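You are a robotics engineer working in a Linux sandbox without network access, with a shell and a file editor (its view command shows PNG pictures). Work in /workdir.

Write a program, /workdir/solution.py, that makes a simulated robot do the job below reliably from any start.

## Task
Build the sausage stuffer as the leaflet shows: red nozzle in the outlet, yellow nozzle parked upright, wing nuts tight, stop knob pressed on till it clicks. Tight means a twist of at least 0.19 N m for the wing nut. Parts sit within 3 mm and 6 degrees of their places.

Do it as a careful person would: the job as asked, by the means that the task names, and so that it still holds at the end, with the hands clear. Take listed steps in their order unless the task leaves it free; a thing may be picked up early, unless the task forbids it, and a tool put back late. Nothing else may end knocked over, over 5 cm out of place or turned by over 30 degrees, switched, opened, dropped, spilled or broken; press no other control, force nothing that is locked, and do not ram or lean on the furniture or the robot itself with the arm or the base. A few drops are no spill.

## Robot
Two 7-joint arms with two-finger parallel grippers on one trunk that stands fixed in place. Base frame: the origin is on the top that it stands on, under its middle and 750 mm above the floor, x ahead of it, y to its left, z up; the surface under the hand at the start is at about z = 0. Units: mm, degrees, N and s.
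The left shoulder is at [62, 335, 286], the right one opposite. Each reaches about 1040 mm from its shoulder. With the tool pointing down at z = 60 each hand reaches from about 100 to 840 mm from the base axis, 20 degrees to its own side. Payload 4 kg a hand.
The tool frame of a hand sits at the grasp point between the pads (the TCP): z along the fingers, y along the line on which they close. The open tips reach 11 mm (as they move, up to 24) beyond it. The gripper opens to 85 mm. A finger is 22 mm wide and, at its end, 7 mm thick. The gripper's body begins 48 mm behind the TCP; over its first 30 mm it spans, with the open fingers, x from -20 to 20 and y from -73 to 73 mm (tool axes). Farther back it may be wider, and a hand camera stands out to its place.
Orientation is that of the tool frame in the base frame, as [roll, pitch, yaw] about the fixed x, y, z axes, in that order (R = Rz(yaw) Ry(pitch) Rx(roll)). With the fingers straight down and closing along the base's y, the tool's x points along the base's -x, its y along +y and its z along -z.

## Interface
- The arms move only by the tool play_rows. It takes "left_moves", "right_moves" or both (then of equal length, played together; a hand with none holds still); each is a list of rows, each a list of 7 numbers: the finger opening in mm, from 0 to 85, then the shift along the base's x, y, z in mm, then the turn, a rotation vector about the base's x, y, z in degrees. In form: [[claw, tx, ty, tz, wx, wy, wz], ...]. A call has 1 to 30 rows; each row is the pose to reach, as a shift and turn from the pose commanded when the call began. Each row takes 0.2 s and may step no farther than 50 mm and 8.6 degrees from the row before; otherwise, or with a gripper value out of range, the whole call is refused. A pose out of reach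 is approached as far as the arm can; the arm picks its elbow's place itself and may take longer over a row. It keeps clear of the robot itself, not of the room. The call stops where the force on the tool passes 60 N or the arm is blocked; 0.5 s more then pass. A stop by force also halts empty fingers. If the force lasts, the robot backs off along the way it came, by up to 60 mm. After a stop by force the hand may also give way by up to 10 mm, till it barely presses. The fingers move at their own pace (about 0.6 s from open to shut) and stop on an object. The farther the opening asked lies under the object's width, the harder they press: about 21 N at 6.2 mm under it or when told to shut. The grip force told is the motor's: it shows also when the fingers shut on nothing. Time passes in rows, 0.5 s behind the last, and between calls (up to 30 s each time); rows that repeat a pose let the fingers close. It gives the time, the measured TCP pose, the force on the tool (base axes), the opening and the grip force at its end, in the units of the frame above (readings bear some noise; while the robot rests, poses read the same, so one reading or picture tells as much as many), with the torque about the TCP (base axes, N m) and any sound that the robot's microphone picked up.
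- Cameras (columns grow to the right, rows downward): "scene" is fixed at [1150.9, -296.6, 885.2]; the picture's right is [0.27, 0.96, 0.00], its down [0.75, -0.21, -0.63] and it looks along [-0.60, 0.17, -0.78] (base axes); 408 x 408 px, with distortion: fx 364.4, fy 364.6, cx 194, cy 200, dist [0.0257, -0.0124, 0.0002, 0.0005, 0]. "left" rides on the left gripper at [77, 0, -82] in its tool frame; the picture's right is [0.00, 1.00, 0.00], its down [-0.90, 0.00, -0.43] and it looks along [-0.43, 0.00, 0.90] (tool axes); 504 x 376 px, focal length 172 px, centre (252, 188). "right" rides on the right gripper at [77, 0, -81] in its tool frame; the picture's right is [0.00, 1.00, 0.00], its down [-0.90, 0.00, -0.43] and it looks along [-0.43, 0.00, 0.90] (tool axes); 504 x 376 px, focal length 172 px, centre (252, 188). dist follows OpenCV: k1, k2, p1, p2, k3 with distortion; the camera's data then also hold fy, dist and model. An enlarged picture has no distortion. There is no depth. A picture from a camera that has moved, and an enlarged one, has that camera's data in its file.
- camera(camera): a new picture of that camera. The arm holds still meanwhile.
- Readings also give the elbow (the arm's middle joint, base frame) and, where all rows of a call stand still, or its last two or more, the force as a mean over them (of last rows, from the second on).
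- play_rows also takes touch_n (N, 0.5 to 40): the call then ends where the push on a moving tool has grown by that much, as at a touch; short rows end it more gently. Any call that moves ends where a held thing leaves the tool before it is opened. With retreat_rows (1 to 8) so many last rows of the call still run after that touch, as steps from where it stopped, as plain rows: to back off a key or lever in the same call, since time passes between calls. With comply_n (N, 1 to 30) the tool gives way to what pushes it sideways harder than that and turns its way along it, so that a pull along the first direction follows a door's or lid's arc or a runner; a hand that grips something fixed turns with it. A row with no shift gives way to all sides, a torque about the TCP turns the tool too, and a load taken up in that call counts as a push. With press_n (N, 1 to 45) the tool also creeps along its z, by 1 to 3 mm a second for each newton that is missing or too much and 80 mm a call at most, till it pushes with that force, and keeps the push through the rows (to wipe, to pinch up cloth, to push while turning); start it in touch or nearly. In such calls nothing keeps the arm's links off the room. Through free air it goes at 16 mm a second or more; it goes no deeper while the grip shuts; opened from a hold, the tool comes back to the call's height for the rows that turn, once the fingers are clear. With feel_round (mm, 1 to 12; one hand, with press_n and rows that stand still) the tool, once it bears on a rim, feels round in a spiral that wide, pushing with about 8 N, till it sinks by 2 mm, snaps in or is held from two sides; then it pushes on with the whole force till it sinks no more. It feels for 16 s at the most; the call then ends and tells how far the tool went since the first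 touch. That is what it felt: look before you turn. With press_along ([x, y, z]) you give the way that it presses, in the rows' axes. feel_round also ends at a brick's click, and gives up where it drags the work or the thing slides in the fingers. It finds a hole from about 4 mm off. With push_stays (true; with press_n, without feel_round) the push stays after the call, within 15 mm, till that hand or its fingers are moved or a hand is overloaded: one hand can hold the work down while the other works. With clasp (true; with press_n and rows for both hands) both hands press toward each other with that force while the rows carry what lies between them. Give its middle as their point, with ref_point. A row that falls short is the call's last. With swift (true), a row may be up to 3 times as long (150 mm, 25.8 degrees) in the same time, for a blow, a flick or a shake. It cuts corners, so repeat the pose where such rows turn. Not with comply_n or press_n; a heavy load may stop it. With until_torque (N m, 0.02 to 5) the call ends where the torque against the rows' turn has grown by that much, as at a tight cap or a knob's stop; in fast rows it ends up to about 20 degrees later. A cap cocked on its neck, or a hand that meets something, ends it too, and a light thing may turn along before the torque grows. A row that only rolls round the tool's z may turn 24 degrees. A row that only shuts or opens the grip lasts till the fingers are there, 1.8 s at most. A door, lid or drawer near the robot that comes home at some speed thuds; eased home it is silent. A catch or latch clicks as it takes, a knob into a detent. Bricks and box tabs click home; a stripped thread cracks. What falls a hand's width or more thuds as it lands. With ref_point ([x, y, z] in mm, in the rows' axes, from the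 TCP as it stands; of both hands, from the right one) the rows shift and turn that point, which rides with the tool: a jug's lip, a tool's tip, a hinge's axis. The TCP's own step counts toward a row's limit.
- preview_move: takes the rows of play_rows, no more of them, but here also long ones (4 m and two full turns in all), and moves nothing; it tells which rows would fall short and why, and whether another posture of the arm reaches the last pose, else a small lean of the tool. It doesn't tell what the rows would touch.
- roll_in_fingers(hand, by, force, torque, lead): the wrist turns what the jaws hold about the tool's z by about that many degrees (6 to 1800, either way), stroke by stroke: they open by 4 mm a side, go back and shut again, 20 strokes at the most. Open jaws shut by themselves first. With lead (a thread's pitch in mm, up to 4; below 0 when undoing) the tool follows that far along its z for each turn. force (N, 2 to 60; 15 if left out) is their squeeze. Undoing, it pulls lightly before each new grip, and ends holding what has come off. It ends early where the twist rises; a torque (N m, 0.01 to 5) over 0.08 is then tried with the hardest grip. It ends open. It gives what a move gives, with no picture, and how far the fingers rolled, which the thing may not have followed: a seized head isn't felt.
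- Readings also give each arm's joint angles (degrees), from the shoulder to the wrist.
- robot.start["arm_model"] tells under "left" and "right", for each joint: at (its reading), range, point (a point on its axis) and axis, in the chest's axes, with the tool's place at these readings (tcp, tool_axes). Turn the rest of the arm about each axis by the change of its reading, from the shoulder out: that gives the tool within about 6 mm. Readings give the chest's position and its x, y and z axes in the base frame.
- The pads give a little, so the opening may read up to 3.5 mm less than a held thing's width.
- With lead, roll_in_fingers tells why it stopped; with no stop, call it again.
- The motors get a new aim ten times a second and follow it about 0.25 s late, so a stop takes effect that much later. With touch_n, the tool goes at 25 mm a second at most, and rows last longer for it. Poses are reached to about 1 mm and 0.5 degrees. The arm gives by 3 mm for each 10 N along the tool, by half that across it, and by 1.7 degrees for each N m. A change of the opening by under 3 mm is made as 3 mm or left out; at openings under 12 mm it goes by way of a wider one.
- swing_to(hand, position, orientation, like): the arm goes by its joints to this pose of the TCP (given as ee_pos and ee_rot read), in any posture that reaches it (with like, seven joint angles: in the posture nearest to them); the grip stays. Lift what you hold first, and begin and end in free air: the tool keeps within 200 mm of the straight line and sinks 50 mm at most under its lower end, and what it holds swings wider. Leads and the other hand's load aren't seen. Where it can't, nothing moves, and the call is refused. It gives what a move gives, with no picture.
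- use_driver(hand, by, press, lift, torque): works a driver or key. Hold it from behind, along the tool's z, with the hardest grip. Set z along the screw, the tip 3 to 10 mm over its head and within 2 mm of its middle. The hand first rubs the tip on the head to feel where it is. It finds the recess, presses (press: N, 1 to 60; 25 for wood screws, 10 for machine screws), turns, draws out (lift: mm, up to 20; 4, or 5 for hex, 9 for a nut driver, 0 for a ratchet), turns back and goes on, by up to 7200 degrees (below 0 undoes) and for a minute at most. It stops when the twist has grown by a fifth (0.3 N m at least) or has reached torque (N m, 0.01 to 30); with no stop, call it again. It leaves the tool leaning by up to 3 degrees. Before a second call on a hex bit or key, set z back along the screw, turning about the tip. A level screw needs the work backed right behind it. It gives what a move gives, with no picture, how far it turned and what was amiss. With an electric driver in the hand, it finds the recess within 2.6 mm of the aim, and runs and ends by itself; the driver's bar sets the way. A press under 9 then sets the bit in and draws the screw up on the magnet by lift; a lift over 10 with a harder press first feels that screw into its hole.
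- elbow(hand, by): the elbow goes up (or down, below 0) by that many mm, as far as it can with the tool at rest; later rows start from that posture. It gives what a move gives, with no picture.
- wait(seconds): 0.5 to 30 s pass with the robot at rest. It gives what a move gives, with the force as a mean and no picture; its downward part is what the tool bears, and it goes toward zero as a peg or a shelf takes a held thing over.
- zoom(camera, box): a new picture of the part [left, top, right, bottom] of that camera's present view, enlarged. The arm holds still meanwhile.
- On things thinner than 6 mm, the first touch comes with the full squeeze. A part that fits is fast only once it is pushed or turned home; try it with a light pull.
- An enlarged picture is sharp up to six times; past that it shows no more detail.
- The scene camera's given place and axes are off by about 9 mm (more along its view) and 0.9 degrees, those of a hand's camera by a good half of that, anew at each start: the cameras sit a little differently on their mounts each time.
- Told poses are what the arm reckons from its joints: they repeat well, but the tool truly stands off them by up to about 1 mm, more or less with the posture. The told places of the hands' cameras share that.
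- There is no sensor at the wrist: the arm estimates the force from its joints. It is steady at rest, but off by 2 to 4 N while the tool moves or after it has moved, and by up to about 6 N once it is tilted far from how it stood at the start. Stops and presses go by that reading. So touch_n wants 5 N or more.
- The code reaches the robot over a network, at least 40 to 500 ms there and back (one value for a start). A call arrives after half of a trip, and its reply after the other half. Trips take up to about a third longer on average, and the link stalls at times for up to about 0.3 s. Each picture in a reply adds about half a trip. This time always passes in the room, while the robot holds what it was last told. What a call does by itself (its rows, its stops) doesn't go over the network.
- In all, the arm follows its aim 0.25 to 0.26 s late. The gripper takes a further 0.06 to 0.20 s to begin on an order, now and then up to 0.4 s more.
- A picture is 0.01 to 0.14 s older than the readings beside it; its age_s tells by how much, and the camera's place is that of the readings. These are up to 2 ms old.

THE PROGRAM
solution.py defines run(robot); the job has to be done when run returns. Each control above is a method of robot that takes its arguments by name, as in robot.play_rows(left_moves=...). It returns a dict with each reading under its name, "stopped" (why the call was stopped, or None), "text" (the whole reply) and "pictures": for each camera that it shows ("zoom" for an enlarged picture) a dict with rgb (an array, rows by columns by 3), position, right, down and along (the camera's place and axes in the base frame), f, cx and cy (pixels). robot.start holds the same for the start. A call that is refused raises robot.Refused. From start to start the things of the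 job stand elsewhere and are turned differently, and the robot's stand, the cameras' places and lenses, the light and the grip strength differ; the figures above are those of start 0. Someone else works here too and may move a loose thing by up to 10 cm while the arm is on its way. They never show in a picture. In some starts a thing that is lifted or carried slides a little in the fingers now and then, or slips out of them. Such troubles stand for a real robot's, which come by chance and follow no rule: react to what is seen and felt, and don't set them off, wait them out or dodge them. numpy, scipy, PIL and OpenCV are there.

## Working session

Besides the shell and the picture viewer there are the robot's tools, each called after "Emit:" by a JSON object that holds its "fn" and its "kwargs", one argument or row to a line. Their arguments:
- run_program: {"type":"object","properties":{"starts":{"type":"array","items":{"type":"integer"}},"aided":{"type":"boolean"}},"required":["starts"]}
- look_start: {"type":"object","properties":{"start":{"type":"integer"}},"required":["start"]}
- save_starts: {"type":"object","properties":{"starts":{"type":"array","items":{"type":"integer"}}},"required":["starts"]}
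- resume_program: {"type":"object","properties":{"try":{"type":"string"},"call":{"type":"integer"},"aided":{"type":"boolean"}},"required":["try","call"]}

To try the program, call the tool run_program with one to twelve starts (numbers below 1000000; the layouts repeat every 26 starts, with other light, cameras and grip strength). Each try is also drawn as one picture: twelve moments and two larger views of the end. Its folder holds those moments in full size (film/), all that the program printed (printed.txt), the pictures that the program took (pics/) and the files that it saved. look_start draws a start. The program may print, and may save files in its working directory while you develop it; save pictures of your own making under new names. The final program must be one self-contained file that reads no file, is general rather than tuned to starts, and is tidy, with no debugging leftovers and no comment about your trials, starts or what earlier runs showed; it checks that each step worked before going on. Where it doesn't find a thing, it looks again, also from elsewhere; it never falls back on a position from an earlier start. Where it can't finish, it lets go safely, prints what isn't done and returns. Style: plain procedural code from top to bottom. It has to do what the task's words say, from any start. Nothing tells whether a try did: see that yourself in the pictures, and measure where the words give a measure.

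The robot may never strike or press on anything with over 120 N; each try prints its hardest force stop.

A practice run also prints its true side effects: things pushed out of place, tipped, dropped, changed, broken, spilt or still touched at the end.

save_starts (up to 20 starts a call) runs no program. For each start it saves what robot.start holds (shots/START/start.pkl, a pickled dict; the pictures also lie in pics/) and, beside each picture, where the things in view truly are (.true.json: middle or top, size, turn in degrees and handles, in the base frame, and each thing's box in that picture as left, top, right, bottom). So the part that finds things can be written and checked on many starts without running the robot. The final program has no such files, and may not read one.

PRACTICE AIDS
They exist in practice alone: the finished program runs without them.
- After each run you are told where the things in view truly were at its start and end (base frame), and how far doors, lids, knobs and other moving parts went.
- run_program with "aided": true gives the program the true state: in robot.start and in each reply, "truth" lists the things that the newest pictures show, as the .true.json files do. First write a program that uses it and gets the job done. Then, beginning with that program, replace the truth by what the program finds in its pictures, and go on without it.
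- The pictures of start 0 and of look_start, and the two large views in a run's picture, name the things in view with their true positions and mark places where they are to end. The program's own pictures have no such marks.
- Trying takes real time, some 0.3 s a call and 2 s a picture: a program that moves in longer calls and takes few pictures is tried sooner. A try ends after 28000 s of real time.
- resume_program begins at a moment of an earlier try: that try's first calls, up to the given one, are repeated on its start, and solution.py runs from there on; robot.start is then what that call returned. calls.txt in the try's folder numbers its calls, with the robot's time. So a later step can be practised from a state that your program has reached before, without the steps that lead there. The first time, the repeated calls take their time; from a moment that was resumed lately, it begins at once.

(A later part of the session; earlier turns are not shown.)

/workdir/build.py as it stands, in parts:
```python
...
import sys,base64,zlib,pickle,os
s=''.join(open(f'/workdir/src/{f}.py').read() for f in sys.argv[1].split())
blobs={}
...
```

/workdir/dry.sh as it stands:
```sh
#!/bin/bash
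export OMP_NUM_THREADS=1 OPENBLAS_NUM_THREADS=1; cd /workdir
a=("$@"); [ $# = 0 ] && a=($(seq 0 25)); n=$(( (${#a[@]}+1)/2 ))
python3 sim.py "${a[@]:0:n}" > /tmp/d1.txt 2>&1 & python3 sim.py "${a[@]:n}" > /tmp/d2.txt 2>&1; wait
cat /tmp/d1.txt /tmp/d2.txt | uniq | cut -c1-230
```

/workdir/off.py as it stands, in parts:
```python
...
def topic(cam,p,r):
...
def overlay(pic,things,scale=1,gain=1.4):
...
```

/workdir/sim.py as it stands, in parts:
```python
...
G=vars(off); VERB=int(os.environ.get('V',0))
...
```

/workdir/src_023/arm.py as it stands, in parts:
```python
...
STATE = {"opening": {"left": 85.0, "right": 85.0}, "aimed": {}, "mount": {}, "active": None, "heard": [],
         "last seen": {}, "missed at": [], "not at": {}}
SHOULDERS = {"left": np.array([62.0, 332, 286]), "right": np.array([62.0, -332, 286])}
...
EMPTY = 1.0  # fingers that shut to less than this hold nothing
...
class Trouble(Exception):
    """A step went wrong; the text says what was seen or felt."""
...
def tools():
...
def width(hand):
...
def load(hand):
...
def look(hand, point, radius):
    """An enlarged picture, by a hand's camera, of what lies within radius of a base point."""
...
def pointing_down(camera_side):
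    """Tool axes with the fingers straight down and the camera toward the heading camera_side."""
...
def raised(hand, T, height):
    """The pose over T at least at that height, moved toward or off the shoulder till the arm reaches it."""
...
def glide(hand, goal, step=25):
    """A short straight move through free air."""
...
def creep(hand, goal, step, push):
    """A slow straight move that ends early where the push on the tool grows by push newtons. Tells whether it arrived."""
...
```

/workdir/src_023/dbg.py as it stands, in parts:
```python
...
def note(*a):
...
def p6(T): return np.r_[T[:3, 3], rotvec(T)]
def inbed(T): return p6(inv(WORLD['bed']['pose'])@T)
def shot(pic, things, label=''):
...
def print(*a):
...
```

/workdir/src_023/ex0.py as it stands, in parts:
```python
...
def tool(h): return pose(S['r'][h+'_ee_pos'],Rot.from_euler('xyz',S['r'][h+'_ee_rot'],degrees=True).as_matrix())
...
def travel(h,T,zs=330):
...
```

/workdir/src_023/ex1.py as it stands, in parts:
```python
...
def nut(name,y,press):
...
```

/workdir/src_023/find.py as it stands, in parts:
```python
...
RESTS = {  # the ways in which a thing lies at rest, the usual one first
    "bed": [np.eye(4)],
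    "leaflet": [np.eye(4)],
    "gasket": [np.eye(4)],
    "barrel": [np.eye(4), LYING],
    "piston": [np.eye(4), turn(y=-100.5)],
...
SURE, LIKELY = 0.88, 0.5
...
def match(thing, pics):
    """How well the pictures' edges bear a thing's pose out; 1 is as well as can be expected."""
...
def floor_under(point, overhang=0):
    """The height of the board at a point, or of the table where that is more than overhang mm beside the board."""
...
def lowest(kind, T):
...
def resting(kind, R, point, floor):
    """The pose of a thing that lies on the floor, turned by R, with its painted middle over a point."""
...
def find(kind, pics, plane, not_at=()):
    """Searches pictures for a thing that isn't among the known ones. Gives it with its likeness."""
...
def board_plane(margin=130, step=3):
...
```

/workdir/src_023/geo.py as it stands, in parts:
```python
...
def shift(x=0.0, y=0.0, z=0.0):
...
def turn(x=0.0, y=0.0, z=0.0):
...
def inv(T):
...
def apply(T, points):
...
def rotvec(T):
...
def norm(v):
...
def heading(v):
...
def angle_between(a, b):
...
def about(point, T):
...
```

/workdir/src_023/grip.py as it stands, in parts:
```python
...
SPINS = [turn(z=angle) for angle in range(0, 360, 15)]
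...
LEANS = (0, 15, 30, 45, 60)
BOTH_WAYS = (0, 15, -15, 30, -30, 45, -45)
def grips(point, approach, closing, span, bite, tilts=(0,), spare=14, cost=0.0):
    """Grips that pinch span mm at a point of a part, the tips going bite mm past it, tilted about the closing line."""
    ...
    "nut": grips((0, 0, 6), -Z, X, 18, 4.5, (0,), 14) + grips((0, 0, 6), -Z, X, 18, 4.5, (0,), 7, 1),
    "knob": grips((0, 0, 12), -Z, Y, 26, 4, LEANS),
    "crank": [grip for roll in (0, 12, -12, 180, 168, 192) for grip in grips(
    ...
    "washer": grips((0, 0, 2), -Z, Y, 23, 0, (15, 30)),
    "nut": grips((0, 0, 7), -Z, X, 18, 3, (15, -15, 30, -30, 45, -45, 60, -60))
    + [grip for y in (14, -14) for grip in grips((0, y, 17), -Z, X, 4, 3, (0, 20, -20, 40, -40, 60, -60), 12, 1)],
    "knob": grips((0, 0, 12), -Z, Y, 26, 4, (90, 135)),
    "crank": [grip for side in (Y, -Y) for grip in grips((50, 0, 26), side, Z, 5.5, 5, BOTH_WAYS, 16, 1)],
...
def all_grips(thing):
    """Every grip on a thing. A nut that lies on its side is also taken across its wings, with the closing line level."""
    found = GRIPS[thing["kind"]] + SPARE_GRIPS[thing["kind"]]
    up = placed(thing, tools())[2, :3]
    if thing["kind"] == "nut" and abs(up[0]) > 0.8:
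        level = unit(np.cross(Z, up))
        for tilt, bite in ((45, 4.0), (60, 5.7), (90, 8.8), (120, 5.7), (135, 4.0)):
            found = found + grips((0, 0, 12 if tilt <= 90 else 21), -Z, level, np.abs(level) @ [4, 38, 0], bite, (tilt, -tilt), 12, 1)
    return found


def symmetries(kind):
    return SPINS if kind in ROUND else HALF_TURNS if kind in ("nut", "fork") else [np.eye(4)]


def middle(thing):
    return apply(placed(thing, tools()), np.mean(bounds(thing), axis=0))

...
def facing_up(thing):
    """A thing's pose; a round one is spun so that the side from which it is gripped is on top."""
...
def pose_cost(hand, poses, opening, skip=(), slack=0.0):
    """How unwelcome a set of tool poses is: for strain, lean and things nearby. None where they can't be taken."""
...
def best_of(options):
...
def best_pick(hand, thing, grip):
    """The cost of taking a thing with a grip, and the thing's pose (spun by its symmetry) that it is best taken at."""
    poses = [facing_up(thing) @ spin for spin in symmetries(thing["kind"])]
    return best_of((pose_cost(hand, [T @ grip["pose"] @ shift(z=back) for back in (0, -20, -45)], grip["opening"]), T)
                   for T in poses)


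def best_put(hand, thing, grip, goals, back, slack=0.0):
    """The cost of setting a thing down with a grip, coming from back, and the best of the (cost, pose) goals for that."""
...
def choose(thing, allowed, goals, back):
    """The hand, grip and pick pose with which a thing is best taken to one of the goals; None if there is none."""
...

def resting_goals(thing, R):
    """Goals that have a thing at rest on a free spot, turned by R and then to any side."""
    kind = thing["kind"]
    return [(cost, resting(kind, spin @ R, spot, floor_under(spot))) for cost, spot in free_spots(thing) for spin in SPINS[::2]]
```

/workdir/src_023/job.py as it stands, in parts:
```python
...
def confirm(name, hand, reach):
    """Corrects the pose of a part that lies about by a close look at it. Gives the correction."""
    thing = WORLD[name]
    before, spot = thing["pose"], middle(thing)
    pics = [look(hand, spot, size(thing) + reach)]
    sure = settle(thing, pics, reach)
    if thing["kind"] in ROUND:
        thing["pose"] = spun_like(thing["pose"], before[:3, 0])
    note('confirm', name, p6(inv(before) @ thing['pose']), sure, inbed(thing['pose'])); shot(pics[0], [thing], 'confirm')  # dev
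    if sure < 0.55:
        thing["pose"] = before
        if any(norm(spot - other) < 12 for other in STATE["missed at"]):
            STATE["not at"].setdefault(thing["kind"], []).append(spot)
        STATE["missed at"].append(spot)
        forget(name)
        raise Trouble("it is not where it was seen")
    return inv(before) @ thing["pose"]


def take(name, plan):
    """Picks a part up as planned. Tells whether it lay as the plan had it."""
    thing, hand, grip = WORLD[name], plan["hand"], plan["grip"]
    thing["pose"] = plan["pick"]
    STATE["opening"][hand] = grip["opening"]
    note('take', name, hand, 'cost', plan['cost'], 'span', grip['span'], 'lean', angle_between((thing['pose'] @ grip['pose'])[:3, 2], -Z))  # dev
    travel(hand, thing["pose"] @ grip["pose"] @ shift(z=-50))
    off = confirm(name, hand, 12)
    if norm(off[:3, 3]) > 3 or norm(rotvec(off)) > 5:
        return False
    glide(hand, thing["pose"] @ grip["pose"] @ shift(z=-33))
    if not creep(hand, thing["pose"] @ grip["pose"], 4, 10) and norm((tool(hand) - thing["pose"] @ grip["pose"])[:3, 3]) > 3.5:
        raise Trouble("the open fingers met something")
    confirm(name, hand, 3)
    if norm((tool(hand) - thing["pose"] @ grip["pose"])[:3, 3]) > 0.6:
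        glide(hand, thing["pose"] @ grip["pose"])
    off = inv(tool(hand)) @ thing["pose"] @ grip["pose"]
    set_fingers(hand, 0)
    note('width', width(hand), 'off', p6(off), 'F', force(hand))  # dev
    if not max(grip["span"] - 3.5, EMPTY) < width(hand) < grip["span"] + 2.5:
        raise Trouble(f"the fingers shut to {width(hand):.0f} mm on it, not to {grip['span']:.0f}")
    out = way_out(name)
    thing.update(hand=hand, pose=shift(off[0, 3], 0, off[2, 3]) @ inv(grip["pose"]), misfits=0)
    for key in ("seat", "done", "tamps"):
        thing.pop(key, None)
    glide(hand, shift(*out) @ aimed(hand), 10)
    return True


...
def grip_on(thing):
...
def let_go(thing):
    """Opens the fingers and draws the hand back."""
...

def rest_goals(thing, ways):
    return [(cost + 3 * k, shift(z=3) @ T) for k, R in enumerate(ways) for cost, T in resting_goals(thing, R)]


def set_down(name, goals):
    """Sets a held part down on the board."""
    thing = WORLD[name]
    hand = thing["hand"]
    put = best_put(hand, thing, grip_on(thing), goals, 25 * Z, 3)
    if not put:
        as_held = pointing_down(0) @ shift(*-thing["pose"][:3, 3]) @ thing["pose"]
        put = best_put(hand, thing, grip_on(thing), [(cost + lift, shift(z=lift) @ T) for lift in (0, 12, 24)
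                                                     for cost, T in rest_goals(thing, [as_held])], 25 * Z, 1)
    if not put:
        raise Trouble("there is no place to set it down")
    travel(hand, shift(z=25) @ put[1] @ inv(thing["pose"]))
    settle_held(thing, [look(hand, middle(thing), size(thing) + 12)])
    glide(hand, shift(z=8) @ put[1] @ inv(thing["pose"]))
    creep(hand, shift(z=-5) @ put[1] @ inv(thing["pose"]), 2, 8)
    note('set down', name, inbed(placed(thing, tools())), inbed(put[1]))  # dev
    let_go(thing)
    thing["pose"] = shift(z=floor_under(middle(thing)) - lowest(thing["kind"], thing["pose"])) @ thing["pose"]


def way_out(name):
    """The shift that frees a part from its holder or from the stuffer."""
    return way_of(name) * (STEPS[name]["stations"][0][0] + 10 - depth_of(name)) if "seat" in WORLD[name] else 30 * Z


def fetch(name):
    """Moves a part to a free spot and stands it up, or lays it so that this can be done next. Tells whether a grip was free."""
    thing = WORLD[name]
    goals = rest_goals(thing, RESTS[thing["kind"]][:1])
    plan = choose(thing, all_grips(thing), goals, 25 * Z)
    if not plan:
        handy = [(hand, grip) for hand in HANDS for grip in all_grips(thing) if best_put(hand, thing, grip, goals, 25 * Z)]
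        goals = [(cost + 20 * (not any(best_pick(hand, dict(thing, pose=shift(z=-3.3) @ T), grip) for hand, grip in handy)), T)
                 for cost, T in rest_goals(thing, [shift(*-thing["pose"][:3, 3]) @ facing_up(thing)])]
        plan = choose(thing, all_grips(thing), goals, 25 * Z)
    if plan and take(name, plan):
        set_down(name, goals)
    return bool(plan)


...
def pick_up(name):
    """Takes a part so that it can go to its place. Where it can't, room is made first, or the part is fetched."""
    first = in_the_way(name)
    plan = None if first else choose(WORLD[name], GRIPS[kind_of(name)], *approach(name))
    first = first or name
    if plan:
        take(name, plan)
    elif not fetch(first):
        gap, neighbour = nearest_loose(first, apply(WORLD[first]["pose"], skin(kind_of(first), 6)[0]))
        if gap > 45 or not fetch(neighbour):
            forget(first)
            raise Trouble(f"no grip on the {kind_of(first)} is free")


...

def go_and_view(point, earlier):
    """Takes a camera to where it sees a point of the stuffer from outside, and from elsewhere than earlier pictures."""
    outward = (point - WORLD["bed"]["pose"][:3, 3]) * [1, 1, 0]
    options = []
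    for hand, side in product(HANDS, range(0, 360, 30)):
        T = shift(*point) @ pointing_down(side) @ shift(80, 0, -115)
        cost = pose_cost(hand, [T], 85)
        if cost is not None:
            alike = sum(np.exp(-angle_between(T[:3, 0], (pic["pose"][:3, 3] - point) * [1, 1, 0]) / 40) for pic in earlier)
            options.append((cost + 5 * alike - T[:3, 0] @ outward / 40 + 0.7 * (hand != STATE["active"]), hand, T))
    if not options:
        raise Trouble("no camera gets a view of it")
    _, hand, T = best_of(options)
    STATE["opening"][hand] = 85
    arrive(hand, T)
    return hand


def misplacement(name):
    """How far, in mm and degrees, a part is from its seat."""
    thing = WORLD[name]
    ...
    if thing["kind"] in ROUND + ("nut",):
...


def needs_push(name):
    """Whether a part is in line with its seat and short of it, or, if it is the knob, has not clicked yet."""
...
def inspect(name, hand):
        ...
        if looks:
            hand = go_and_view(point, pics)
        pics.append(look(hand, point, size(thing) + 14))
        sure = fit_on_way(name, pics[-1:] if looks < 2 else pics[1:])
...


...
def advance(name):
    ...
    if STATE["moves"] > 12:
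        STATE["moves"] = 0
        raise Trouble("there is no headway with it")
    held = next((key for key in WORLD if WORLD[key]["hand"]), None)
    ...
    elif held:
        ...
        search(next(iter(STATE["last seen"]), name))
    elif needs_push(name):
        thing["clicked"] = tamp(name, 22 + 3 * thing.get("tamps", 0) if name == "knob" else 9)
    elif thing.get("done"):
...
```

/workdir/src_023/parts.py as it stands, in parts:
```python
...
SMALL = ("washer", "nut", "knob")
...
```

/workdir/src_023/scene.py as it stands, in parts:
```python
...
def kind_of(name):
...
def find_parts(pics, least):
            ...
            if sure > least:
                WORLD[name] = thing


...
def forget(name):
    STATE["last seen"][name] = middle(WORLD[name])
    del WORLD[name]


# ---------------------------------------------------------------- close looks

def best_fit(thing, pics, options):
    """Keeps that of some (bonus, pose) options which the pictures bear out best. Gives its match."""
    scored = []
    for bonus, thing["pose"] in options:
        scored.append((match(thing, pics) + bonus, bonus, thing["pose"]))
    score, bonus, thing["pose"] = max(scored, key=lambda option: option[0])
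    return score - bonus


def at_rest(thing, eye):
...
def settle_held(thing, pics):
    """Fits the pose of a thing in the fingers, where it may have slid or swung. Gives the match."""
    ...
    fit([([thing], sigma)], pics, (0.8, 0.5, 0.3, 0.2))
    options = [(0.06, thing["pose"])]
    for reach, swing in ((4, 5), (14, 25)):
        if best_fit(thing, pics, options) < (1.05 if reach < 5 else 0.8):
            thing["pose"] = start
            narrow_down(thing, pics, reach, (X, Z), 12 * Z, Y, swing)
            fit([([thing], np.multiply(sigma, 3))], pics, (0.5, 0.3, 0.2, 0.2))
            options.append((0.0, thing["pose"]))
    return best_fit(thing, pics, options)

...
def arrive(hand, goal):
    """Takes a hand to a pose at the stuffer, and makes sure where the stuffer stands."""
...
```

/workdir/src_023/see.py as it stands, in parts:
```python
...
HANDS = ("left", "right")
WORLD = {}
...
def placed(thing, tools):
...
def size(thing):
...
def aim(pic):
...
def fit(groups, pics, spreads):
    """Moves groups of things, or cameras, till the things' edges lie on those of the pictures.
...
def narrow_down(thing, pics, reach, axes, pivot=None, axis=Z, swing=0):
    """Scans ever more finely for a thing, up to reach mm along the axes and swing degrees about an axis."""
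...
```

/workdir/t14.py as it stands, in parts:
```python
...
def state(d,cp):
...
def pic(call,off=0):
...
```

```bash
cd /workdir && python3 - <<'EOF'
import re
def sub(f,a,b):
    s=open(f'src/{f}.py').read(); assert s.count(a)==1,(f,a,s.count(a)); open(f'src/{f}.py','w').write(s.replace(a,b))
sub('grip','''    "knob": grips((0, 0, 12), -Z, Y, 26, 4, LEANS),''','''    "knob": grips((0, 0, 12), -Z, Y, 26, 4, (0, 15, 30)),''')
sub('grip','''    "knob": grips((0, 0, 12), -Z, Y, 26, 4, (90, 135)),''','''    "knob": grips((0, 0, 12), -Z, Y, 26, 4, (45, 60, 75, 90, 120, 145)),''')
sub('grip','''(15, -15, 30, -30, 45, -45, 60, -60))
''','''(15, -15, 30, -30, 45, -45, 60, -60, 145, -145))
''')
sub('grip','''    """Every grip on a thing. A nut that lies on its side is also taken across its wings, with the closing line level."""''',
'''    """Every grip on a thing. A nut that lies on its side is also taken across its wings, or else along its bore."""''')
sub('grip','''(tilt, -tilt), 12, 1)
    return found
''','''(tilt, -tilt), 12, 1)
        found = found + grips((0, 0, 10), np.cross(Z, level), Z, 20, 7, (0, 20, -20), 12, 9)
    return found


def rolled_up(nut):
    """The pose of a nut that lay on its side, once fingers that shut across its wings have rolled it onto the lower one."""
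    up = nut["pose"][2, :3]
    return shift(z=9) @ nut["pose"] @ turn(z=heading(up) - heading(np.sign(up[:2]) * [0.33, 0.95]))
''')
sub('grip','''def resting_goals(thing, R):
    """Goals that have a thing at rest on a free spot, turned by R and then to any side."""
    kind = thing["kind"]
    return [(cost, resting(kind, spin @ R, spot, floor_under(spot))) for cost, spot in free_spots(thing) for spin in SPINS[::2]]
''','''def rest_goals(thing, ways, lift=0):
    """The (cost, pose) goals that have a thing just over a free spot, turned in one of the ways and then to any side."""
    return [(cost + 3 * k, resting(thing["kind"], spin @ R, spot, floor_under(spot) + 3 + lift))
            for cost, spot in free_spots(thing) for k, R in enumerate(ways) for spin in SPINS[::2]]


def leaning_goals(thing):
    """Sets of goals, the best first, that have a held thing as near its usual way up as the hand can lean."""
    held, usual = shift(*-thing["pose"][:3, 3]) @ thing["pose"], RESTS[thing["kind"]][0][2, :3]
    ways = [(pointing_down(0) @ turn(y=lean) @ held, lift) for lean in BOTH_WAYS + (60, -60) for lift in (0, 5, 10, 24)]
    ways.sort(key=lambda way: angle_between(way[0][2, :3], usual) + 2.5 * way[1])
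    return (rest_goals(thing, [R], lift) for R, lift in ways)
''')
sub('job','''def rest_goals(thing, ways):
    return [(cost + 3 * k, shift(z=3) @ T) for k, R in enumerate(ways) for cost, T in resting_goals(thing, R)]


''','')
s=open('src/job.py').read(); i=s.index('def set_down'); j=s.index('def way_out')
s=s[:i]+'''def set_down(name, goals):
    """Sets a held part down on the board. If no goal can be reached, it is let go as upright as can be and tips to rest."""
    thing, hand, put = WORLD[name], WORLD[name]["hand"], None
    for _ in range(3):
        before = thing["pose"]
        pics = [look(hand, middle(thing), size(thing) + 12)]
        sure = settle_held(thing, pics)
        note('held', thing['kind'], (thing['pose'] - before)[:3, 3], rotvec(thing['pose'] @ inv(before)), sure); shot(pics[0], [thing], 'held')  # dev
        if put and norm((thing["pose"] - before)[:3, 3]) < 2.5 and norm(rotvec(thing["pose"] @ inv(before))) < 4:
            break
        at_rest = best_put(hand, thing, grip_on(thing), goals, 25 * Z, 2)
        puts = (best_put(hand, thing, grip_on(thing), others, 25 * Z, 2) for others in leaning_goals(thing))
        put = at_rest or next(filter(None, puts), None)
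        if not put:
            raise Trouble("there is no place to set it down")
        travel(hand, shift(z=25) @ put[1] @ inv(thing["pose"]))
    glide(hand, shift(z=8) @ put[1] @ inv(thing["pose"]))
    creep(hand, shift(z=-5) @ put[1] @ inv(thing["pose"]), 2, 8)
    note('set down', name, inbed(placed(thing, tools())), inbed(put[1]), 'tilt', angle_between(put[1][:3, 2], Z), 'lean', angle_between(tool(hand)[:3, 2], -Z))  # dev
    let_go(thing)
    thing["pose"] = shift(z=floor_under(middle(thing)) - lowest(thing["kind"], thing["pose"])) @ thing["pose"]
    thing["doubtful"] = not at_rest


'''+s[j:]
open('src/job.py','w').write(s)
sub('job','''    goals = rest_goals(thing, RESTS[thing["kind"]][:1])
    plan = choose(thing, all_grips(thing), goals, 25 * Z)
    if not plan:
        handy = [(hand, grip) for hand in HANDS for grip in all_grips(thing) if best_put(hand, thing, grip, goals, 25 * Z)]
        goals = [(cost + 20 * (not any(best_pick(hand, dict(thing, pose=shift(z=-3.3) @ T), grip) for hand, grip in handy)), T)
                 for cost, T in rest_goals(thing, [shift(*-thing["pose"][:3, 3]) @ facing_up(thing)])]
        plan = choose(thing, all_grips(thing), goals, 25 * Z)
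''','''    goals = rest_goals(thing, RESTS[thing["kind"]][:1])
    plan = choose(thing, all_grips(thing), goals, 25 * Z)
    if not plan:
        lying = rest_goals(thing, [shift(*-thing["pose"][:3, 3]) @ facing_up(thing)])
        if thing["kind"] not in SMALL:
            handy = [(hand, grip) for hand in HANDS for grip in all_grips(thing) if best_put(hand, thing, grip, goals, 25 * Z)]
            goals = lying = [(cost + 20 * (not any(best_pick(hand, dict(thing, pose=shift(z=-3.3) @ T), grip)
                                                   for hand, grip in handy)), T) for cost, T in lying]
        plan = choose(thing, all_grips(thing), lying, 25 * Z)
''')
sub('job','''    if not max(grip["span"] - 3.5, EMPTY) < width(hand)''','''    if thing["kind"] == "nut" and grip["span"] > 30 > width(hand):
        grip = dict(span=18, pose=inv(rolled_up(thing)) @ thing["pose"] @ grip["pose"])
    if not max(grip["span"] - 3.5, EMPTY) < width(hand)''')
sub('scene','''    options = [(0.06, thing["pose"])]
    for reach, swing in ((4, 5), (14, 25)):
        if best_fit(thing, pics, options) < (1.05 if reach < 5 else 0.8):
            thing["pose"] = start
            narrow_down(thing, pics, reach, (X, Z), 12 * Z, Y, swing)
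            fit([([thing], np.multiply(sigma, 3))], pics, (0.5, 0.3, 0.2, 0.2))
            options.append((0.0, thing["pose"]))
''','''    options = [(0.0, thing["pose"])]
    covered = thing["kind"] == "nut" and width(thing["hand"]) < 8  # held by a wing, it hardly shows past the pads
    for good, reach, swing, bonus in ((1.05, 4, 5, -0.06), (0.8, 14, 35, -0.15)):
        if best_fit(thing, pics, options) < good and not covered:
            thing["pose"] = start
            narrow_down(thing, pics, reach, (X, Z), 12 * Z, Y, swing)
            fit([([thing], np.multiply(sigma, 3))], pics, (0.5, 0.3, 0.2, 0.2))
            options.append((bonus, thing["pose"]))
''')
EOF
grep -n "at_rest" src/*.py; cat runs/024_start172/calls.txt | tail -8 | cut -c1-200; grep -n "nut 2" runs/023_start172/notes.txt | head -12 | cut -c1-220; grep -n "nut 2" runs/023_start158/notes.txt | head -12 | cut -c1-220
```

```text
src/job.py:145:        at_rest = best_put(hand, thing, grip_on(thing), goals, 25 * Z, 2)
src/job.py:147:        put = at_rest or next(filter(None, puts), None)
src/job.py:156:    thing["doubtful"] = not at_rest
src/scene.py:147:def at_rest(thing, eye):
src/scene.py:163:    for bonus, thing["pose"] in [(0.0, thing["pose"])] + [(0.05, T) for T in at_rest(thing, aim(pics[0]))]:
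230 545.0 s play_rows
231 547.7 s play_rows
232 548.3 s zoom
233 550.1 s play_rows
234 552.3 s play_rows
235 552.8 s zoom
236 555.5 s play_rows
237 556.0 s zoom
16:[43 86s] found nut 2 0.95 [  65.37 -231.56   -4.57   76.69  -53.25   53.65]
155:[227 533s] checkpoint nut 2 cpu 95
156:[227 533s] take nut 2 left cost 11.73 span 36.92 lean 28.86
157:[229 542s] confirm nut 2 [-1.33 -0.2   1.18 -1.    0.2   0.07] 1.15 [  66.02 -233.46   -3.23   57.26   84.    -84.33]
158:[232 548s] confirm nut 2 [ 0.23  0.02 -0.68  0.23  0.46  0.24] 1.15 [  65.95 -232.78   -3.46   57.94   84.02  -84.21]
160:[234 552s] PRINT nut 2: the fingers shut to 17 mm on it, not to 37
161:[237 558s] take nut 2 left cost 11.55 span 36.97 lean 29.76
162:[239 562s] confirm nut 2 [ 0.26 -1.93 -4.25  2.01  0.76 -0.09] 0.18 [  64.04 -228.54   -3.04   59.76   83.4   -85.79]
163:[239 562s] PRINT nut 2: it is not where it was seen
164:[244 574s] found nut 2 1.01 [  65.98 -229.33    7.47 -175.7   -31.66   -5.09]
170:[258 632s] PRINT nut 2: no grip on the nut is free
171:[263 670s] found nut 2 0.99 [  65.66 -229.09    7.53 -177.06  -32.08   -4.34]
16:[43 76s] found nut 2 0.84 [ 25.63 134.59  -6.62 -56.39 -83.38 -84.42]
179:[262 563s] checkpoint nut 2 cpu 177
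180:[262 563s] PRINT nut 2: no grip on the nut is free
181:[268 607s] found nut 2 1.03 [ 25.02 134.35  -4.15 -56.1  -82.37 -82.56]
182:[268 607s] take nut 2 left cost 13.67 span 37.20 lean 1.75
183:[272 650s] confirm nut 2 [ 0.24  1.39 -0.06 -1.05 -0.96 -0.34] 1.17 [ 26.27 134.32  -3.47 -57.36 -82.67 -83.41]
184:[275 655s] confirm nut 2 [-0.44  0.37  0.13  0.31 -0.45 -0.41] 0.98 [ 26.76 134.46  -3.76 -57.32 -83.46 -83.3 ]
186:[277 658s] PRINT nut 2: the fingers shut to 17 mm on it, not to 37
187:[280 663s] take nut 2 left cost 11.40 span 37.09 lean 0.66
188:[282 694s] confirm nut 2 [-2.97 10.5  -2.11 -4.18 -1.54 -0.01] 0.23 [ 37.69 132.55  -2.99 -61.2  -82.02 -86.43]
189:[282 694s] PRINT nut 2: it is not where it was seen
190:[290 714s] found nut 2 0.55 [ 26.28 127.37  -3.04  -0.83  85.99 154.34]
```

```bash
cd /workdir && cat > ed.py <<'EOF'
def sub(f,a,b):
    s=open(f'/workdir/src/{f}.py').read(); assert s.count(a)==1,(f,a,s.count(a)); open(f'/workdir/src/{f}.py','w').write(s.replace(a,b))
def between(f,a,b,new):
    s=open(f'/workdir/src/{f}.py').read(); assert s.count(a)==1,(f,a,s.count(a)); i=s.index(a); j=s.index(b,i); open(f'/workdir/src/{f}.py','w').write(s[:i]+new+s[j:])
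EOF
python3 - <<'EOF'
from ed import *
sub('job','at_rest = best_put','exact = best_put'); sub('job','put = at_rest or','put = exact or'); sub('job','= not at_rest','= not exact')
between('job','def go_and_view','def misplacement','')
sub('job','''            hand = go_and_view(point, pics)
''','''            hand, T = best_view(point, pics)
            arrive(hand, T)
''')
sub('scene','''                WORLD[name] = thing
''','''                WORLD[name] = dict(thing, doubtful=sure < 0.8)
''')
sub('scene','''    del WORLD[name]


''','''    del WORLD[name]


def give_up_place(name, spot):
    """A part is not where it was thought to be. A place that has misled twice is passed over from then on."""
    if any(norm(spot - other) < 12 for other in STATE["missed at"]):
        STATE["not at"].setdefault(kind_of(name), []).append(spot)
    STATE["missed at"].append(spot)
    STATE["last seen"][name] = spot
    WORLD.pop(name, None)
    raise Trouble("it is not where it was seen")


''')
sub('scene','''def best_fit(''','''def best_view(point, earlier):
    """The hand and tool pose for a near view of a point, from off the stuffer and from elsewhere than earlier pictures."""
    outward = (point - WORLD["bed"]["pose"][:3, 3]) * [1, 1, 0]
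    outward = outward / max(40, norm(outward) / 2.4)
    options = []
    for hand, side, height in product(HANDS, range(0, 360, 30), (115, 260)):
        T = raised(hand, shift(*point) @ pointing_down(side) @ shift(80, 0, -height), 0)
        cost = pose_cost(hand, [T], 85)
        if cost is not None:
            alike = sum(np.exp(-angle_between(T[:3, 0], (pic["pose"][:3, 3] - point) * [1, 1, 0]) / 40) for pic in earlier)
            far = norm(apply(inv(T), point) - [-80, 0, 115])
            options.append((cost + 5 * alike + far / 20 - T[:3, 0] @ outward + 0.7 * (hand != STATE["active"]), hand, T))
    if not options:
        raise Trouble("no camera gets a view of it")
    _, hand, T = best_of(options)
    STATE["opening"][hand] = 85
    return hand, T


def look_closer(name):
    """Finds a part anew in near pictures, from two sides, of the place where it is thought to be."""
    spot, pics = middle(WORLD[name]), []
    for _ in range(2):
        hand, T = best_view(spot, pics)
        travel(hand, T)
        pics.append(look(hand, spot, size(WORLD[name]) + 40))
    del WORLD[name]
    thing, sure = find(kind_of(name), pics, board_plane())
    note('closer', name, sure, inbed(thing['pose'])); [shot(pic, [thing], 'closer') for pic in pics]  # dev
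    if sure < LIKELY:
        give_up_place(name, spot)
    WORLD[name] = thing


def best_fit(''')
sub('job','''        thing["pose"] = before
        if any(norm(spot - other) < 12 for other in STATE["missed at"]):
            STATE["not at"].setdefault(thing["kind"], []).append(spot)
        STATE["missed at"].append(spot)
        forget(name)
        raise Trouble("it is not where it was seen")
''','''        give_up_place(name, spot)
''')
sub('job','''        if gap > 45 or not fetch(neighbour):
            forget(first)
''','''        if gap > 45 or (neighbour == "fork" and STATE["slack"] < 3) or not fetch(neighbour):
            WORLD[first]["doubtful"] = True
            STATE["slack"] = min(STATE["slack"] + 1.5, 4.5)
''')
sub('job','''    elif needs_push(name):
''','''    elif thing.get("doubtful"):
        look_closer(name)
    elif needs_push(name):
''')
sub('job','''    STATE["moves"] = 0
    keep_at''','''    STATE.update(moves=0, slack=0.0)
    keep_at''')
sub('grip','''    return best_of((pose_cost(hand, [T @ grip["pose"] @ shift(z=back) for back in (0, -20, -45)], grip["opening"]), T)
                   for T in poses)''','''    return best_of((pose_cost(hand, [T @ grip["pose"] @ shift(z=back) for back in (0, -20, -45)], grip["opening"],
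                              slack=STATE["slack"]), T) for T in poses)''')
sub('arm','''"last seen": {}, "missed at": [], "not at": {}}''','''"last seen": {}, "missed at": [], "not at": {}, "moves": 0, "slack": 0.0}''')
EOF
cat > t15.py <<'EOF'
from t14 import *
ims=[]
for d,cp,exp,pose in (('023_start172','nut_2','024_start172',[65.95,-232.78,-3.46,57.94,84.02,-84.21]),('023_start158','nut_2','025_start158',[26.76,134.46,-3.76,-57.32,-83.46,-83.3])):
    state(d,cp); log=pickle.load(open(f'runs/{exp}/log.pkl','rb')); print([l[0] for l in log])
    nut=WORLD['nut 2']; nut['pose']=WORLD['bed']['pose']@shift(*pose[:3])@turn(*pose[3:]); print('up',nut['pose'][2,:3])
    base=G['LOG'][{'023_start172':233,'023_start158':276}[d]][2]; STATE['reading']=base; print(width('left'))
    guess=inv(tool('left'))@rolled_up(nut); print(p6(guess)); guess[1,3]=0
    last=base
    for n,kw,r in log:
        if 'left_width' in r: last=r
        if n=='zoom':
            STATE['reading']=last; p=topic(kw['camera'],r['pictures']['zoom'],last); aim(p)
            nut.update(hand='left',pose=guess); ims.append(overlay(p,[nut])); m0=match(nut,[p]); t=time.time()
            s=settle_held(nut,[p]); print(m0,s,(nut['pose']-guess)[:3,3],rotvec(nut['pose']@inv(guess)),time.time()-t); ims.append(overlay(p,[nut]))
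from PIL import Image
Image.fromarray(np.vstack([np.hstack(ims[:4]),np.hstack(ims[4:])])).resize((1612,601)).save('/tmp/a.png')
EOF
python3 t15.py
```

```text
['zoom', 'play_rows', 'zoom']
up [-0.94 -0.35  0.  ]
16.8
[-14.25  -0.74  18.01 107.93  76.92  61.91]
0.20401763887892643 1.1126815059690225 [ 0.86 -0.03 13.42] [ 2.22 44.04 -0.76] 0.6490697860717773
0.3394372659714545 1.1356737133255195 [ 0.84  0.01 13.53] [ 2.37 43.75 -0.79] 0.6467504501342773
['zoom', 'play_rows', 'zoom']
up [0.94 0.34 0.01]
16.7
[-11.93   0.62   6.76 -54.47  77.5  -54.57]
0.15084550204340386 0.3592178046466964 [ 1.03  0.54 -3.19] [-0.12  8.28 -1.62] 0.6492869853973389
0.14886662283273924 0.41820747390004953 [-6.54  0.36  7.46] [-0.91 23.92 -1.13] 0.6307218074798584
```

View /tmp/a.png

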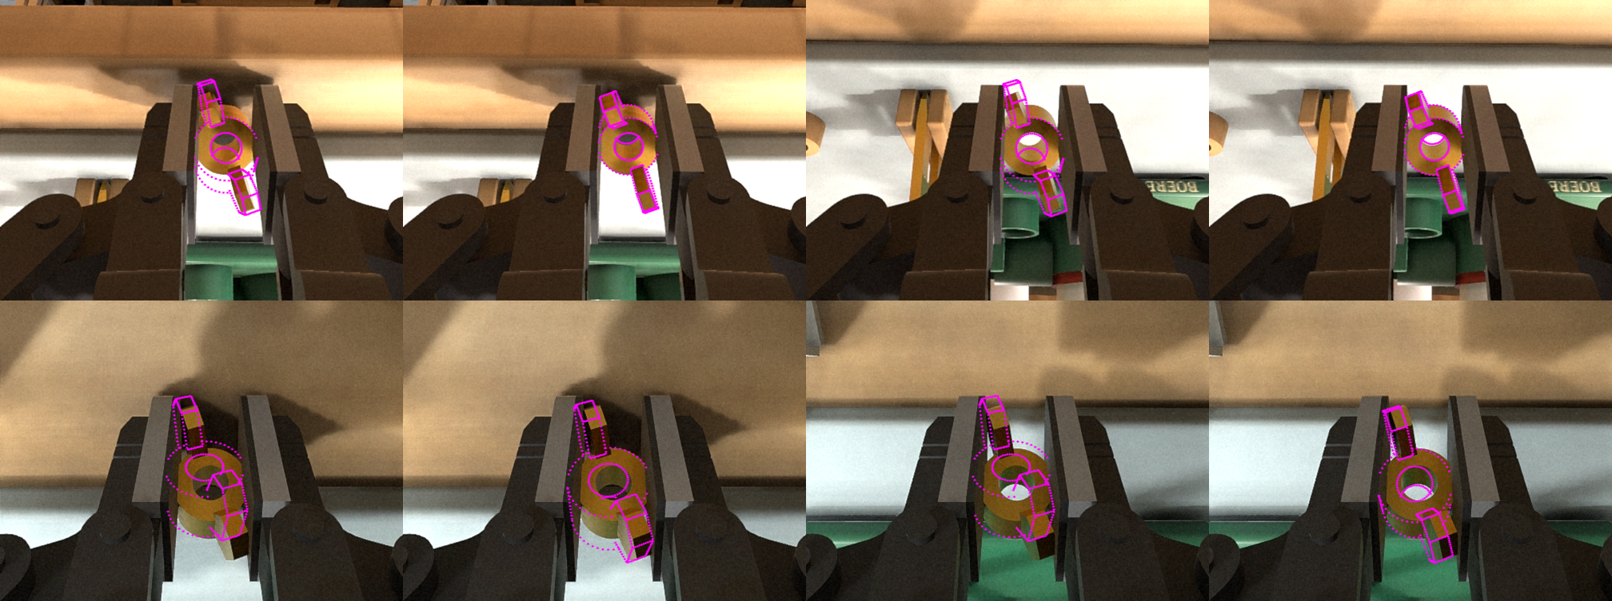

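```bash
cd /workdir && cat > t15.py <<'EOF'
from t14 import *
ims=[]
for d,cp,exp,pose in (('023_start172','nut_2','024_start172',[65.95,-232.78,-3.46,57.94,84.02,-84.21]),('023_start158','nut_2','025_start158',[26.76,134.46,-3.76,-57.32,-83.46,-83.3])):
    state(d,cp); log=pickle.load(open(f'runs/{exp}/log.pkl','rb'))
    nut=WORLD['nut 2']; T0=nut['pose']=WORLD['bed']['pose']@shift(*pose[:3])@turn(*pose[3:]); print('up',nut['pose'][2,:3])
    base=G['LOG'][{'023_start172':233,'023_start158':276}[d]][2]; STATE['reading']=base; TT=tool('left')
    guess=inv(tool('left'))@rolled_up(nut); guess[1,3]=0
    last=base
    for n,kw,r in log:
        if 'left_width' in r: last=r
        if n=='zoom':
            STATE['reading']=last; p=topic(kw['camera'],r['pictures']['zoom'],last); aim(p); res=[]
            for a in range(-80,81,10):
                nut.update(hand='left',pose=about(apply(guess,[0,0,8]),turn(y=a))@guess)
                narrow_down(nut,[p],10,(X,Z),apply(nut['pose'],[0,0,8]),Y,8); fit([([nut],[1.5,1,1.5,5,5,5])],[p],(1,.5,.3,.2))
                res.append((match(nut,[p]),a,nut['pose']))
            res.sort(key=lambda r:-r[0])
            for m,a,T in res[:3]: print('%.2f'%m,a,'up',(TT@T)[2,:3],'origin moved',apply(inv(turn(z=heading(T0[:3,2]))),(TT@T-T0)[:3,3]),'lowest',lowest('nut',TT@T),lowest('nut',T0))
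            nut['pose']=res[0][2]; ims.append(overlay(p,[nut]))
from PIL import Image
Image.fromarray(np.hstack(ims)).resize((1612,300)).save('/tmp/a.png')
EOF
python3 t15.py
```

```text
up [-0.94 -0.35  0.  ]
1.11 30 up [-0.28 -0.66  0.7 ] origin moved [-5.61 -0.57 -2.92] lowest -0.08354046582468388 0.277222983981936
1.11 50 up [-0.28 -0.66  0.7 ] origin moved [-5.69 -0.58 -2.98] lowest -0.1275206755231233 0.277222983981936
1.10 40 up [-0.28 -0.66  0.7 ] origin moved [-5.44 -0.55 -2.88] lowest -0.02980486785256975 0.277222983981936
1.13 30 up [-0.28 -0.66  0.69] origin moved [-5.66 -0.64 -2.99] lowest -0.17900675027799284 0.277222983981936
1.13 50 up [-0.28 -0.66  0.69] origin moved [-5.64 -0.64 -2.99] lowest -0.17747933869642996 0.277222983981936
1.13 40 up [-0.28 -0.66  0.7 ] origin moved [-5.62 -0.64 -2.99] lowest -0.17069645336500994 0.277222983981936
up [0.94 0.34 0.01]
0.72 10 up [0.31 0.87 0.39] origin moved [-0.84 -0.43  6.7 ] lowest 3.7686734506659807 -0.062498334675607836
0.61 30 up [0.31 0.88 0.36] origin moved [ 1.18 -0.46  9.19] lowest 5.905104733067475 -0.062498334675607836
0.58 20 up [0.31 0.87 0.38] origin moved [ 2.53 -0.07  9.39] lowest 6.471950446563072 -0.062498334675607836
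1.13 30 up [0.31 0.87 0.38] origin moved [-6.17 -0.4   2.12] lowest -0.879669282659064 -0.062498334675607836
1.13 20 up [0.31 0.87 0.38] origin moved [-6.05 -0.42  2.27] lowest -0.7556629954863094 -0.062498334675607836
1.11 10 up [0.31 0.87 0.37] origin moved [-5.56 -0.49  2.83] lowest -0.253529435773995 -0.062498334675607836
```

View /tmp/a.png

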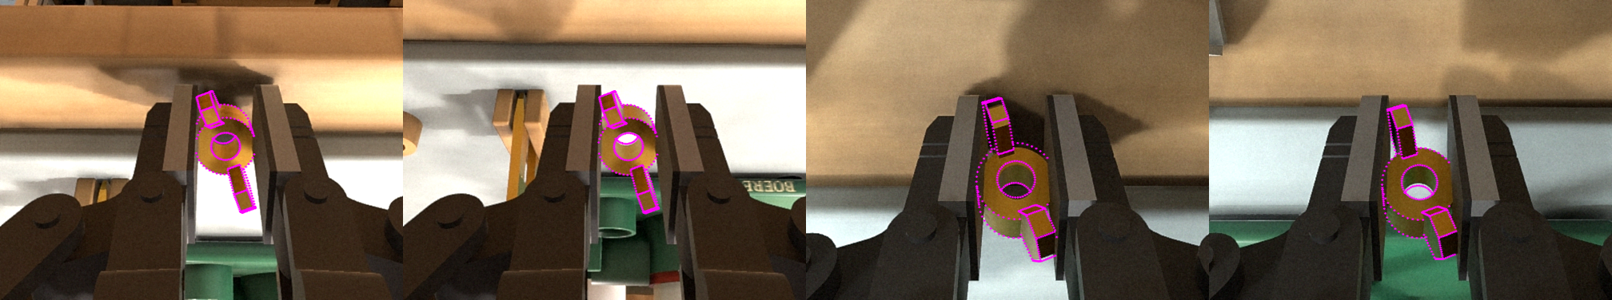

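```bash
cd /workdir && python3 - <<'EOF'
from ed import *
sub('grip','''    up = nut["pose"][2, :3]
    return shift(z=9) @ nut["pose"] @ turn(z=heading(up) - heading(np.sign(up[:2]) * [0.33, 0.95]))
''','''    T = nut["pose"]
    up, axis = T[2, :2], T[:3, 2]
    tipped = shift(*-6 * axis) @ about(T[:3, 3], turn(*33 * np.cross(axis, Z))) @ T
    return tipped @ turn(z=heading(up) - heading(np.sign(up) * [0.36, 0.93]))
''')
EOF
cat > t15.py <<'EOF'
from t14 import *
for d,cp,exp,pose in (('023_start172','nut_2','024_start172',[65.95,-232.78,-3.46,57.94,84.02,-84.21]),('023_start158','nut_2','025_start158',[26.76,134.46,-3.76,-57.32,-83.46,-83.3])):
    state(d,cp); log=pickle.load(open(f'runs/{exp}/log.pkl','rb'))
    nut=WORLD['nut 2']; T0=nut['pose']=WORLD['bed']['pose']@shift(*pose[:3])@turn(*pose[3:]); print('up',nut['pose'][2,:3])
    base=G['LOG'][{'023_start172':233,'023_start158':276}[d]][2]; STATE['reading']=base; TT=tool('left')
    guess=inv(tool('left'))@rolled_up(nut); guess[1,3]=0
    last=base
    for n,kw,r in log:
        if 'left_width' in r: last=r
        if n=='zoom':
            STATE['reading']=last; p=topic(kw['camera'],r['pictures']['zoom'],last); aim(p)
            nut.update(hand='left',pose=guess); s=settle_held(nut,[p]); T=nut['pose']; print(s,(TT@T)[2,:3],(T-guess)[:3,3])
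EOF
python3 t15.py; ./dry.sh 2 16 12 13 0 19
```

```text
up [-0.94 -0.35  0.  ]
1.114760874151705 [-0.27 -0.67  0.69] [ 1.46 -0.03  2.62]
1.1270139093691085 [-0.28 -0.67  0.69] [1.89 0.01 2.12]
up [0.94 0.34 0.01]
0.5113569881960567 [0.32 0.85 0.41] [-0.41  0.66 -1.56]
0.5908898069330455 [0.32 0.85 0.41] [-0.38  0.6  -1.49]
2 clock 835 calls 260 cpu 68 gaR:4.0/0 baR:1.4/0 piR:0.3/0 heR:0.8/0 waR:2.8/0 waR:2.6/0 nuL:4.4/0 nuL:2.7/0 nuL:14.2/0 nuR:6.1/0 nuR:2.6/0 knR:6.2/14 knR:4.4/29 crR:8.8/14 reR:1.5/0 foR:2.2/14 yeR:1.0/0
16 clock 739 calls 228 cpu 46 gaR:4.5/0 baR:1.4/0 piR:0.7/0 heR:0.9/0 waR:2.8/0 waR:2.6/0 nuL:3.6/0 nuL:8.6/0 nuL:3.9/0 nuL:2.7/0 knR:3.0/14 crR:8.8/14 reR:1.5/0 foR:2.2/14 yeR:1.2/0
12 clock 765 calls 232 cpu 40 gaR:4.1/0 baR:1.4/0 piR:0.5/0 heR:0.9/0 waL:3.2/0 waL:2.6/0 nuL:6.5/37 nuL:2.8/0 nuR:6.0/19 nuL:3.0/0 knL:1.4/0 crL:8.1/14 reR:1.9/14 foR:3.2/14 yeR:3.2/29
13 clock 739 calls 230 cpu 46 gaR:4.2/0 baR:1.4/0 piR:0.5/0 heR:1.0/0 waR:2.6/0 waR:2.5/0 nuR:3.9/0 nuR:2.9/0 nuL:4.3/12 nuR:3.2/0 knR:2.9/14 crR:7.3/0 reR:1.3/0 foR:2.3/14 yeR:1.0/0
0 clock 751 calls 233 cpu 37 gaR:3.5/0 baR:1.4/0 piR:2.8/14 heR:0.9/0 waR:2.5/0 waR:2.5/0 nuL:5.6/19 nuR:2.9/0 nuR:3.9/0 nuR:2.6/0 knR:2.3/14 crR:7.8/0 reR:1.3/0 foR:2.2/14 yeR:1.0/0
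19 clock 709 calls 218 cpu 34 gaR:3.9/0 baR:2.7/14 piR:0.3/0 heR:0.9/0 waR:2.6/0 waR:2.5/0 nuL:4.7/0 nuL:4.0/0 nuL:2.6/0 knR:1.4/0 crR:8.1/0 reR:1.6/14 foR:2.2/14 yeR:0.8/0
```

```bash
cd /workdir && cat >> t15.py <<'EOF'
            nut['pose']=guess; print('  guess',p6(guess))
            for reach,swing in((4,5),(9,18),(14,35)):
                nut['pose']=guess; narrow_down(nut,[p],reach,(X,Z),12*Z,Y,swing); a=nut['pose']; m=match(nut,[p])
                fit([([nut], np.multiply([0.6, 0.4, 0.6, 0.8, 1.5, 0.8], 3))], [p], (0.5, 0.3, 0.2, 0.2)); m2=match(nut,[p]); b=nut['pose']
                nut['pose']=a; fit([([nut], [2,1,2,4,5,4])], [p], (1,0.7,0.5, 0.3, 0.2, 0.2))
                print('  ',reach,(a-guess)[:3,3],rotvec(a@inv(guess)),'%.2f'%m,(b-guess)[:3,3],rotvec(b@inv(guess)),'%.2f'%m2,(nut['pose']-guess)[:3,3],rotvec(nut['pose']@inv(guess)),'%.2f'%match(nut,[p]))
EOF
python3 t15.py
```

```text
up [-0.94 -0.35  0.  ]
1.114760874151705 [-0.27 -0.67  0.69] [ 1.46 -0.03  2.62]
  guess [-14.93   0.    28.82 133.4   91.48  31.57]
   4 [1.55 0.   1.94] [-0.    8.25  0.  ] 0.96 [ 1.46 -0.03  2.62] [ 1.24 10.77  0.52] 1.11 [ 1.43 -0.06  2.66] [ 1.35 10.76  0.56] 1.11
   9 [1.01 0.   3.07] [-0.   9.9  0. ] 0.98 [1.11 0.01 3.02] [ 1.15 10.66  0.44] 1.11 [ 1.14 -0.03  2.99] [ 1.32 10.7   0.52] 1.11
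   14 [2.22 0.   1.48] [ 0.   10.36  0.  ] 1.00 [ 1.73 -0.05  2.38] [ 1.26 11.01  0.55] 1.11 [ 1.69 -0.09  2.42] [ 1.42 11.    0.63] 1.11
1.1270139093691085 [-0.28 -0.67  0.69] [1.89 0.01 2.12]
  guess [-14.93   0.    28.82 133.4   91.48  31.57]
   4 [2.18 0.   1.3 ] [-0.    8.25  0.  ] 0.97 [1.89 0.01 2.12] [ 1.26 10.39  0.4 ] 1.13 [ 1.79 -0.04  2.33] [ 1.49 10.65  0.53] 1.13
   9 [1.87 0.   1.6 ] [-0.    7.95  0.  ] 0.97 [1.7  0.02 2.38] [ 1.29 10.48  0.43] 1.13 [ 1.65 -0.03  2.52] [ 1.47 10.64  0.53] 1.13
   14 [1.57 0.   2.19] [-0.    8.75  0.  ] 0.98 [1.47 0.02 2.74] [ 1.29 10.6   0.44] 1.14 [ 1.5  -0.02  2.73] [ 1.46 10.68  0.52] 1.14
up [0.94 0.34 0.01]
0.5113569881960567 [0.32 0.85 0.41] [-0.41  0.66 -1.56]
  guess [-18.04   0.    15.75 -71.77 105.46 -38.65]
   4 [-0.74  0.   -0.94] [ 0.   -8.25 -0.  ] 0.35 [-0.41  0.66 -1.56] [-0.55 -9.13 -1.13] 0.51 [ 0.23  0.92 -2.46] [ -0.85 -11.2    2.27] 1.11
   9 [ 6.42  0.   -9.48] [  0.   -16.05  -0.  ] 0.36 [ 6.27  0.2  -9.23] [  0.44 -15.61   0.08] 0.40 [ 6.27  1.18 -8.08] [ -1.76 -12.05   1.11] 0.68
   14 [-0.49  0.   -1.78] [ 0.   -9.98 -0.  ] 0.34 [-0.15  0.64 -1.93] [-0.22 -9.57 -0.9 ] 0.54 [ 0.34  0.94 -2.6 ] [ -0.9  -11.31   2.22] 1.12
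0.5908898069330455 [0.32 0.85 0.41] [-0.38  0.6  -1.49]
  guess [-18.04   0.    15.75 -71.77 105.46 -38.65]
   4 [-0.64  0.   -0.66] [ 0.   -8.25 -0.  ] 0.40 [-0.38  0.6  -1.49] [-0.61 -9.25 -0.93] 0.59 [-0.16  0.95 -2.16] [ -1.07 -11.39   1.72] 1.13
   9 [-0.38  0.   -1.71] [  0.   -10.05  -0.  ] 0.40 [-0.19  0.63 -1.96] [  0.3  -10.72   0.86] 0.92 [-0.07  0.97 -2.29] [ -1.12 -11.48   1.65] 1.13
   14 [-0.73  0.   -1.55] [ 0.   -9.98 -0.  ] 0.39 [-0.25  0.59 -1.69] [-0.49 -9.48 -0.93] 0.59 [-0.11  0.97 -2.25] [ -1.12 -11.47   1.66] 1.13
```

```bash
cd /workdir && python3 - <<'EOF'
from ed import *
sub('scene','pics, (0.5, 0.3, 0.2, 0.2))','pics, (1, 0.6, 0.35, 0.2, 0.2))')
EOF
python3 t15.py | grep -v "^  "
cat > src/stop.py <<'EOF'
STOP_AT=None
_run_down=run_down
def run_down(name): raise RuntimeError('dev: stop at run_down')
EOF
python3 build.py "geo parts see find arm grip scene job dbg stop" runs/023_start172/cp_nut_2.pkl runs/023_start158/cp_nut_2.pkl
```

```text
up [-0.94 -0.35  0.  ]
1.1147683272755418 [-0.27 -0.67  0.69] [ 1.46 -0.03  2.62]
1.129580897240377 [-0.28 -0.67  0.69] [ 1.85 -0.    2.21]
up [0.94 0.34 0.01]
1.1205508080564115 [0.32 0.87 0.38] [ 0.2   0.96 -2.43]
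1.1314018349341584 [0.31 0.87 0.38] [-0.18  0.98 -2.14]
runs/023_start172/cp_nut_2.pkl resume call 227 533.7
runs/023_start158/cp_nut_2.pkl resume call 262 563.6
```

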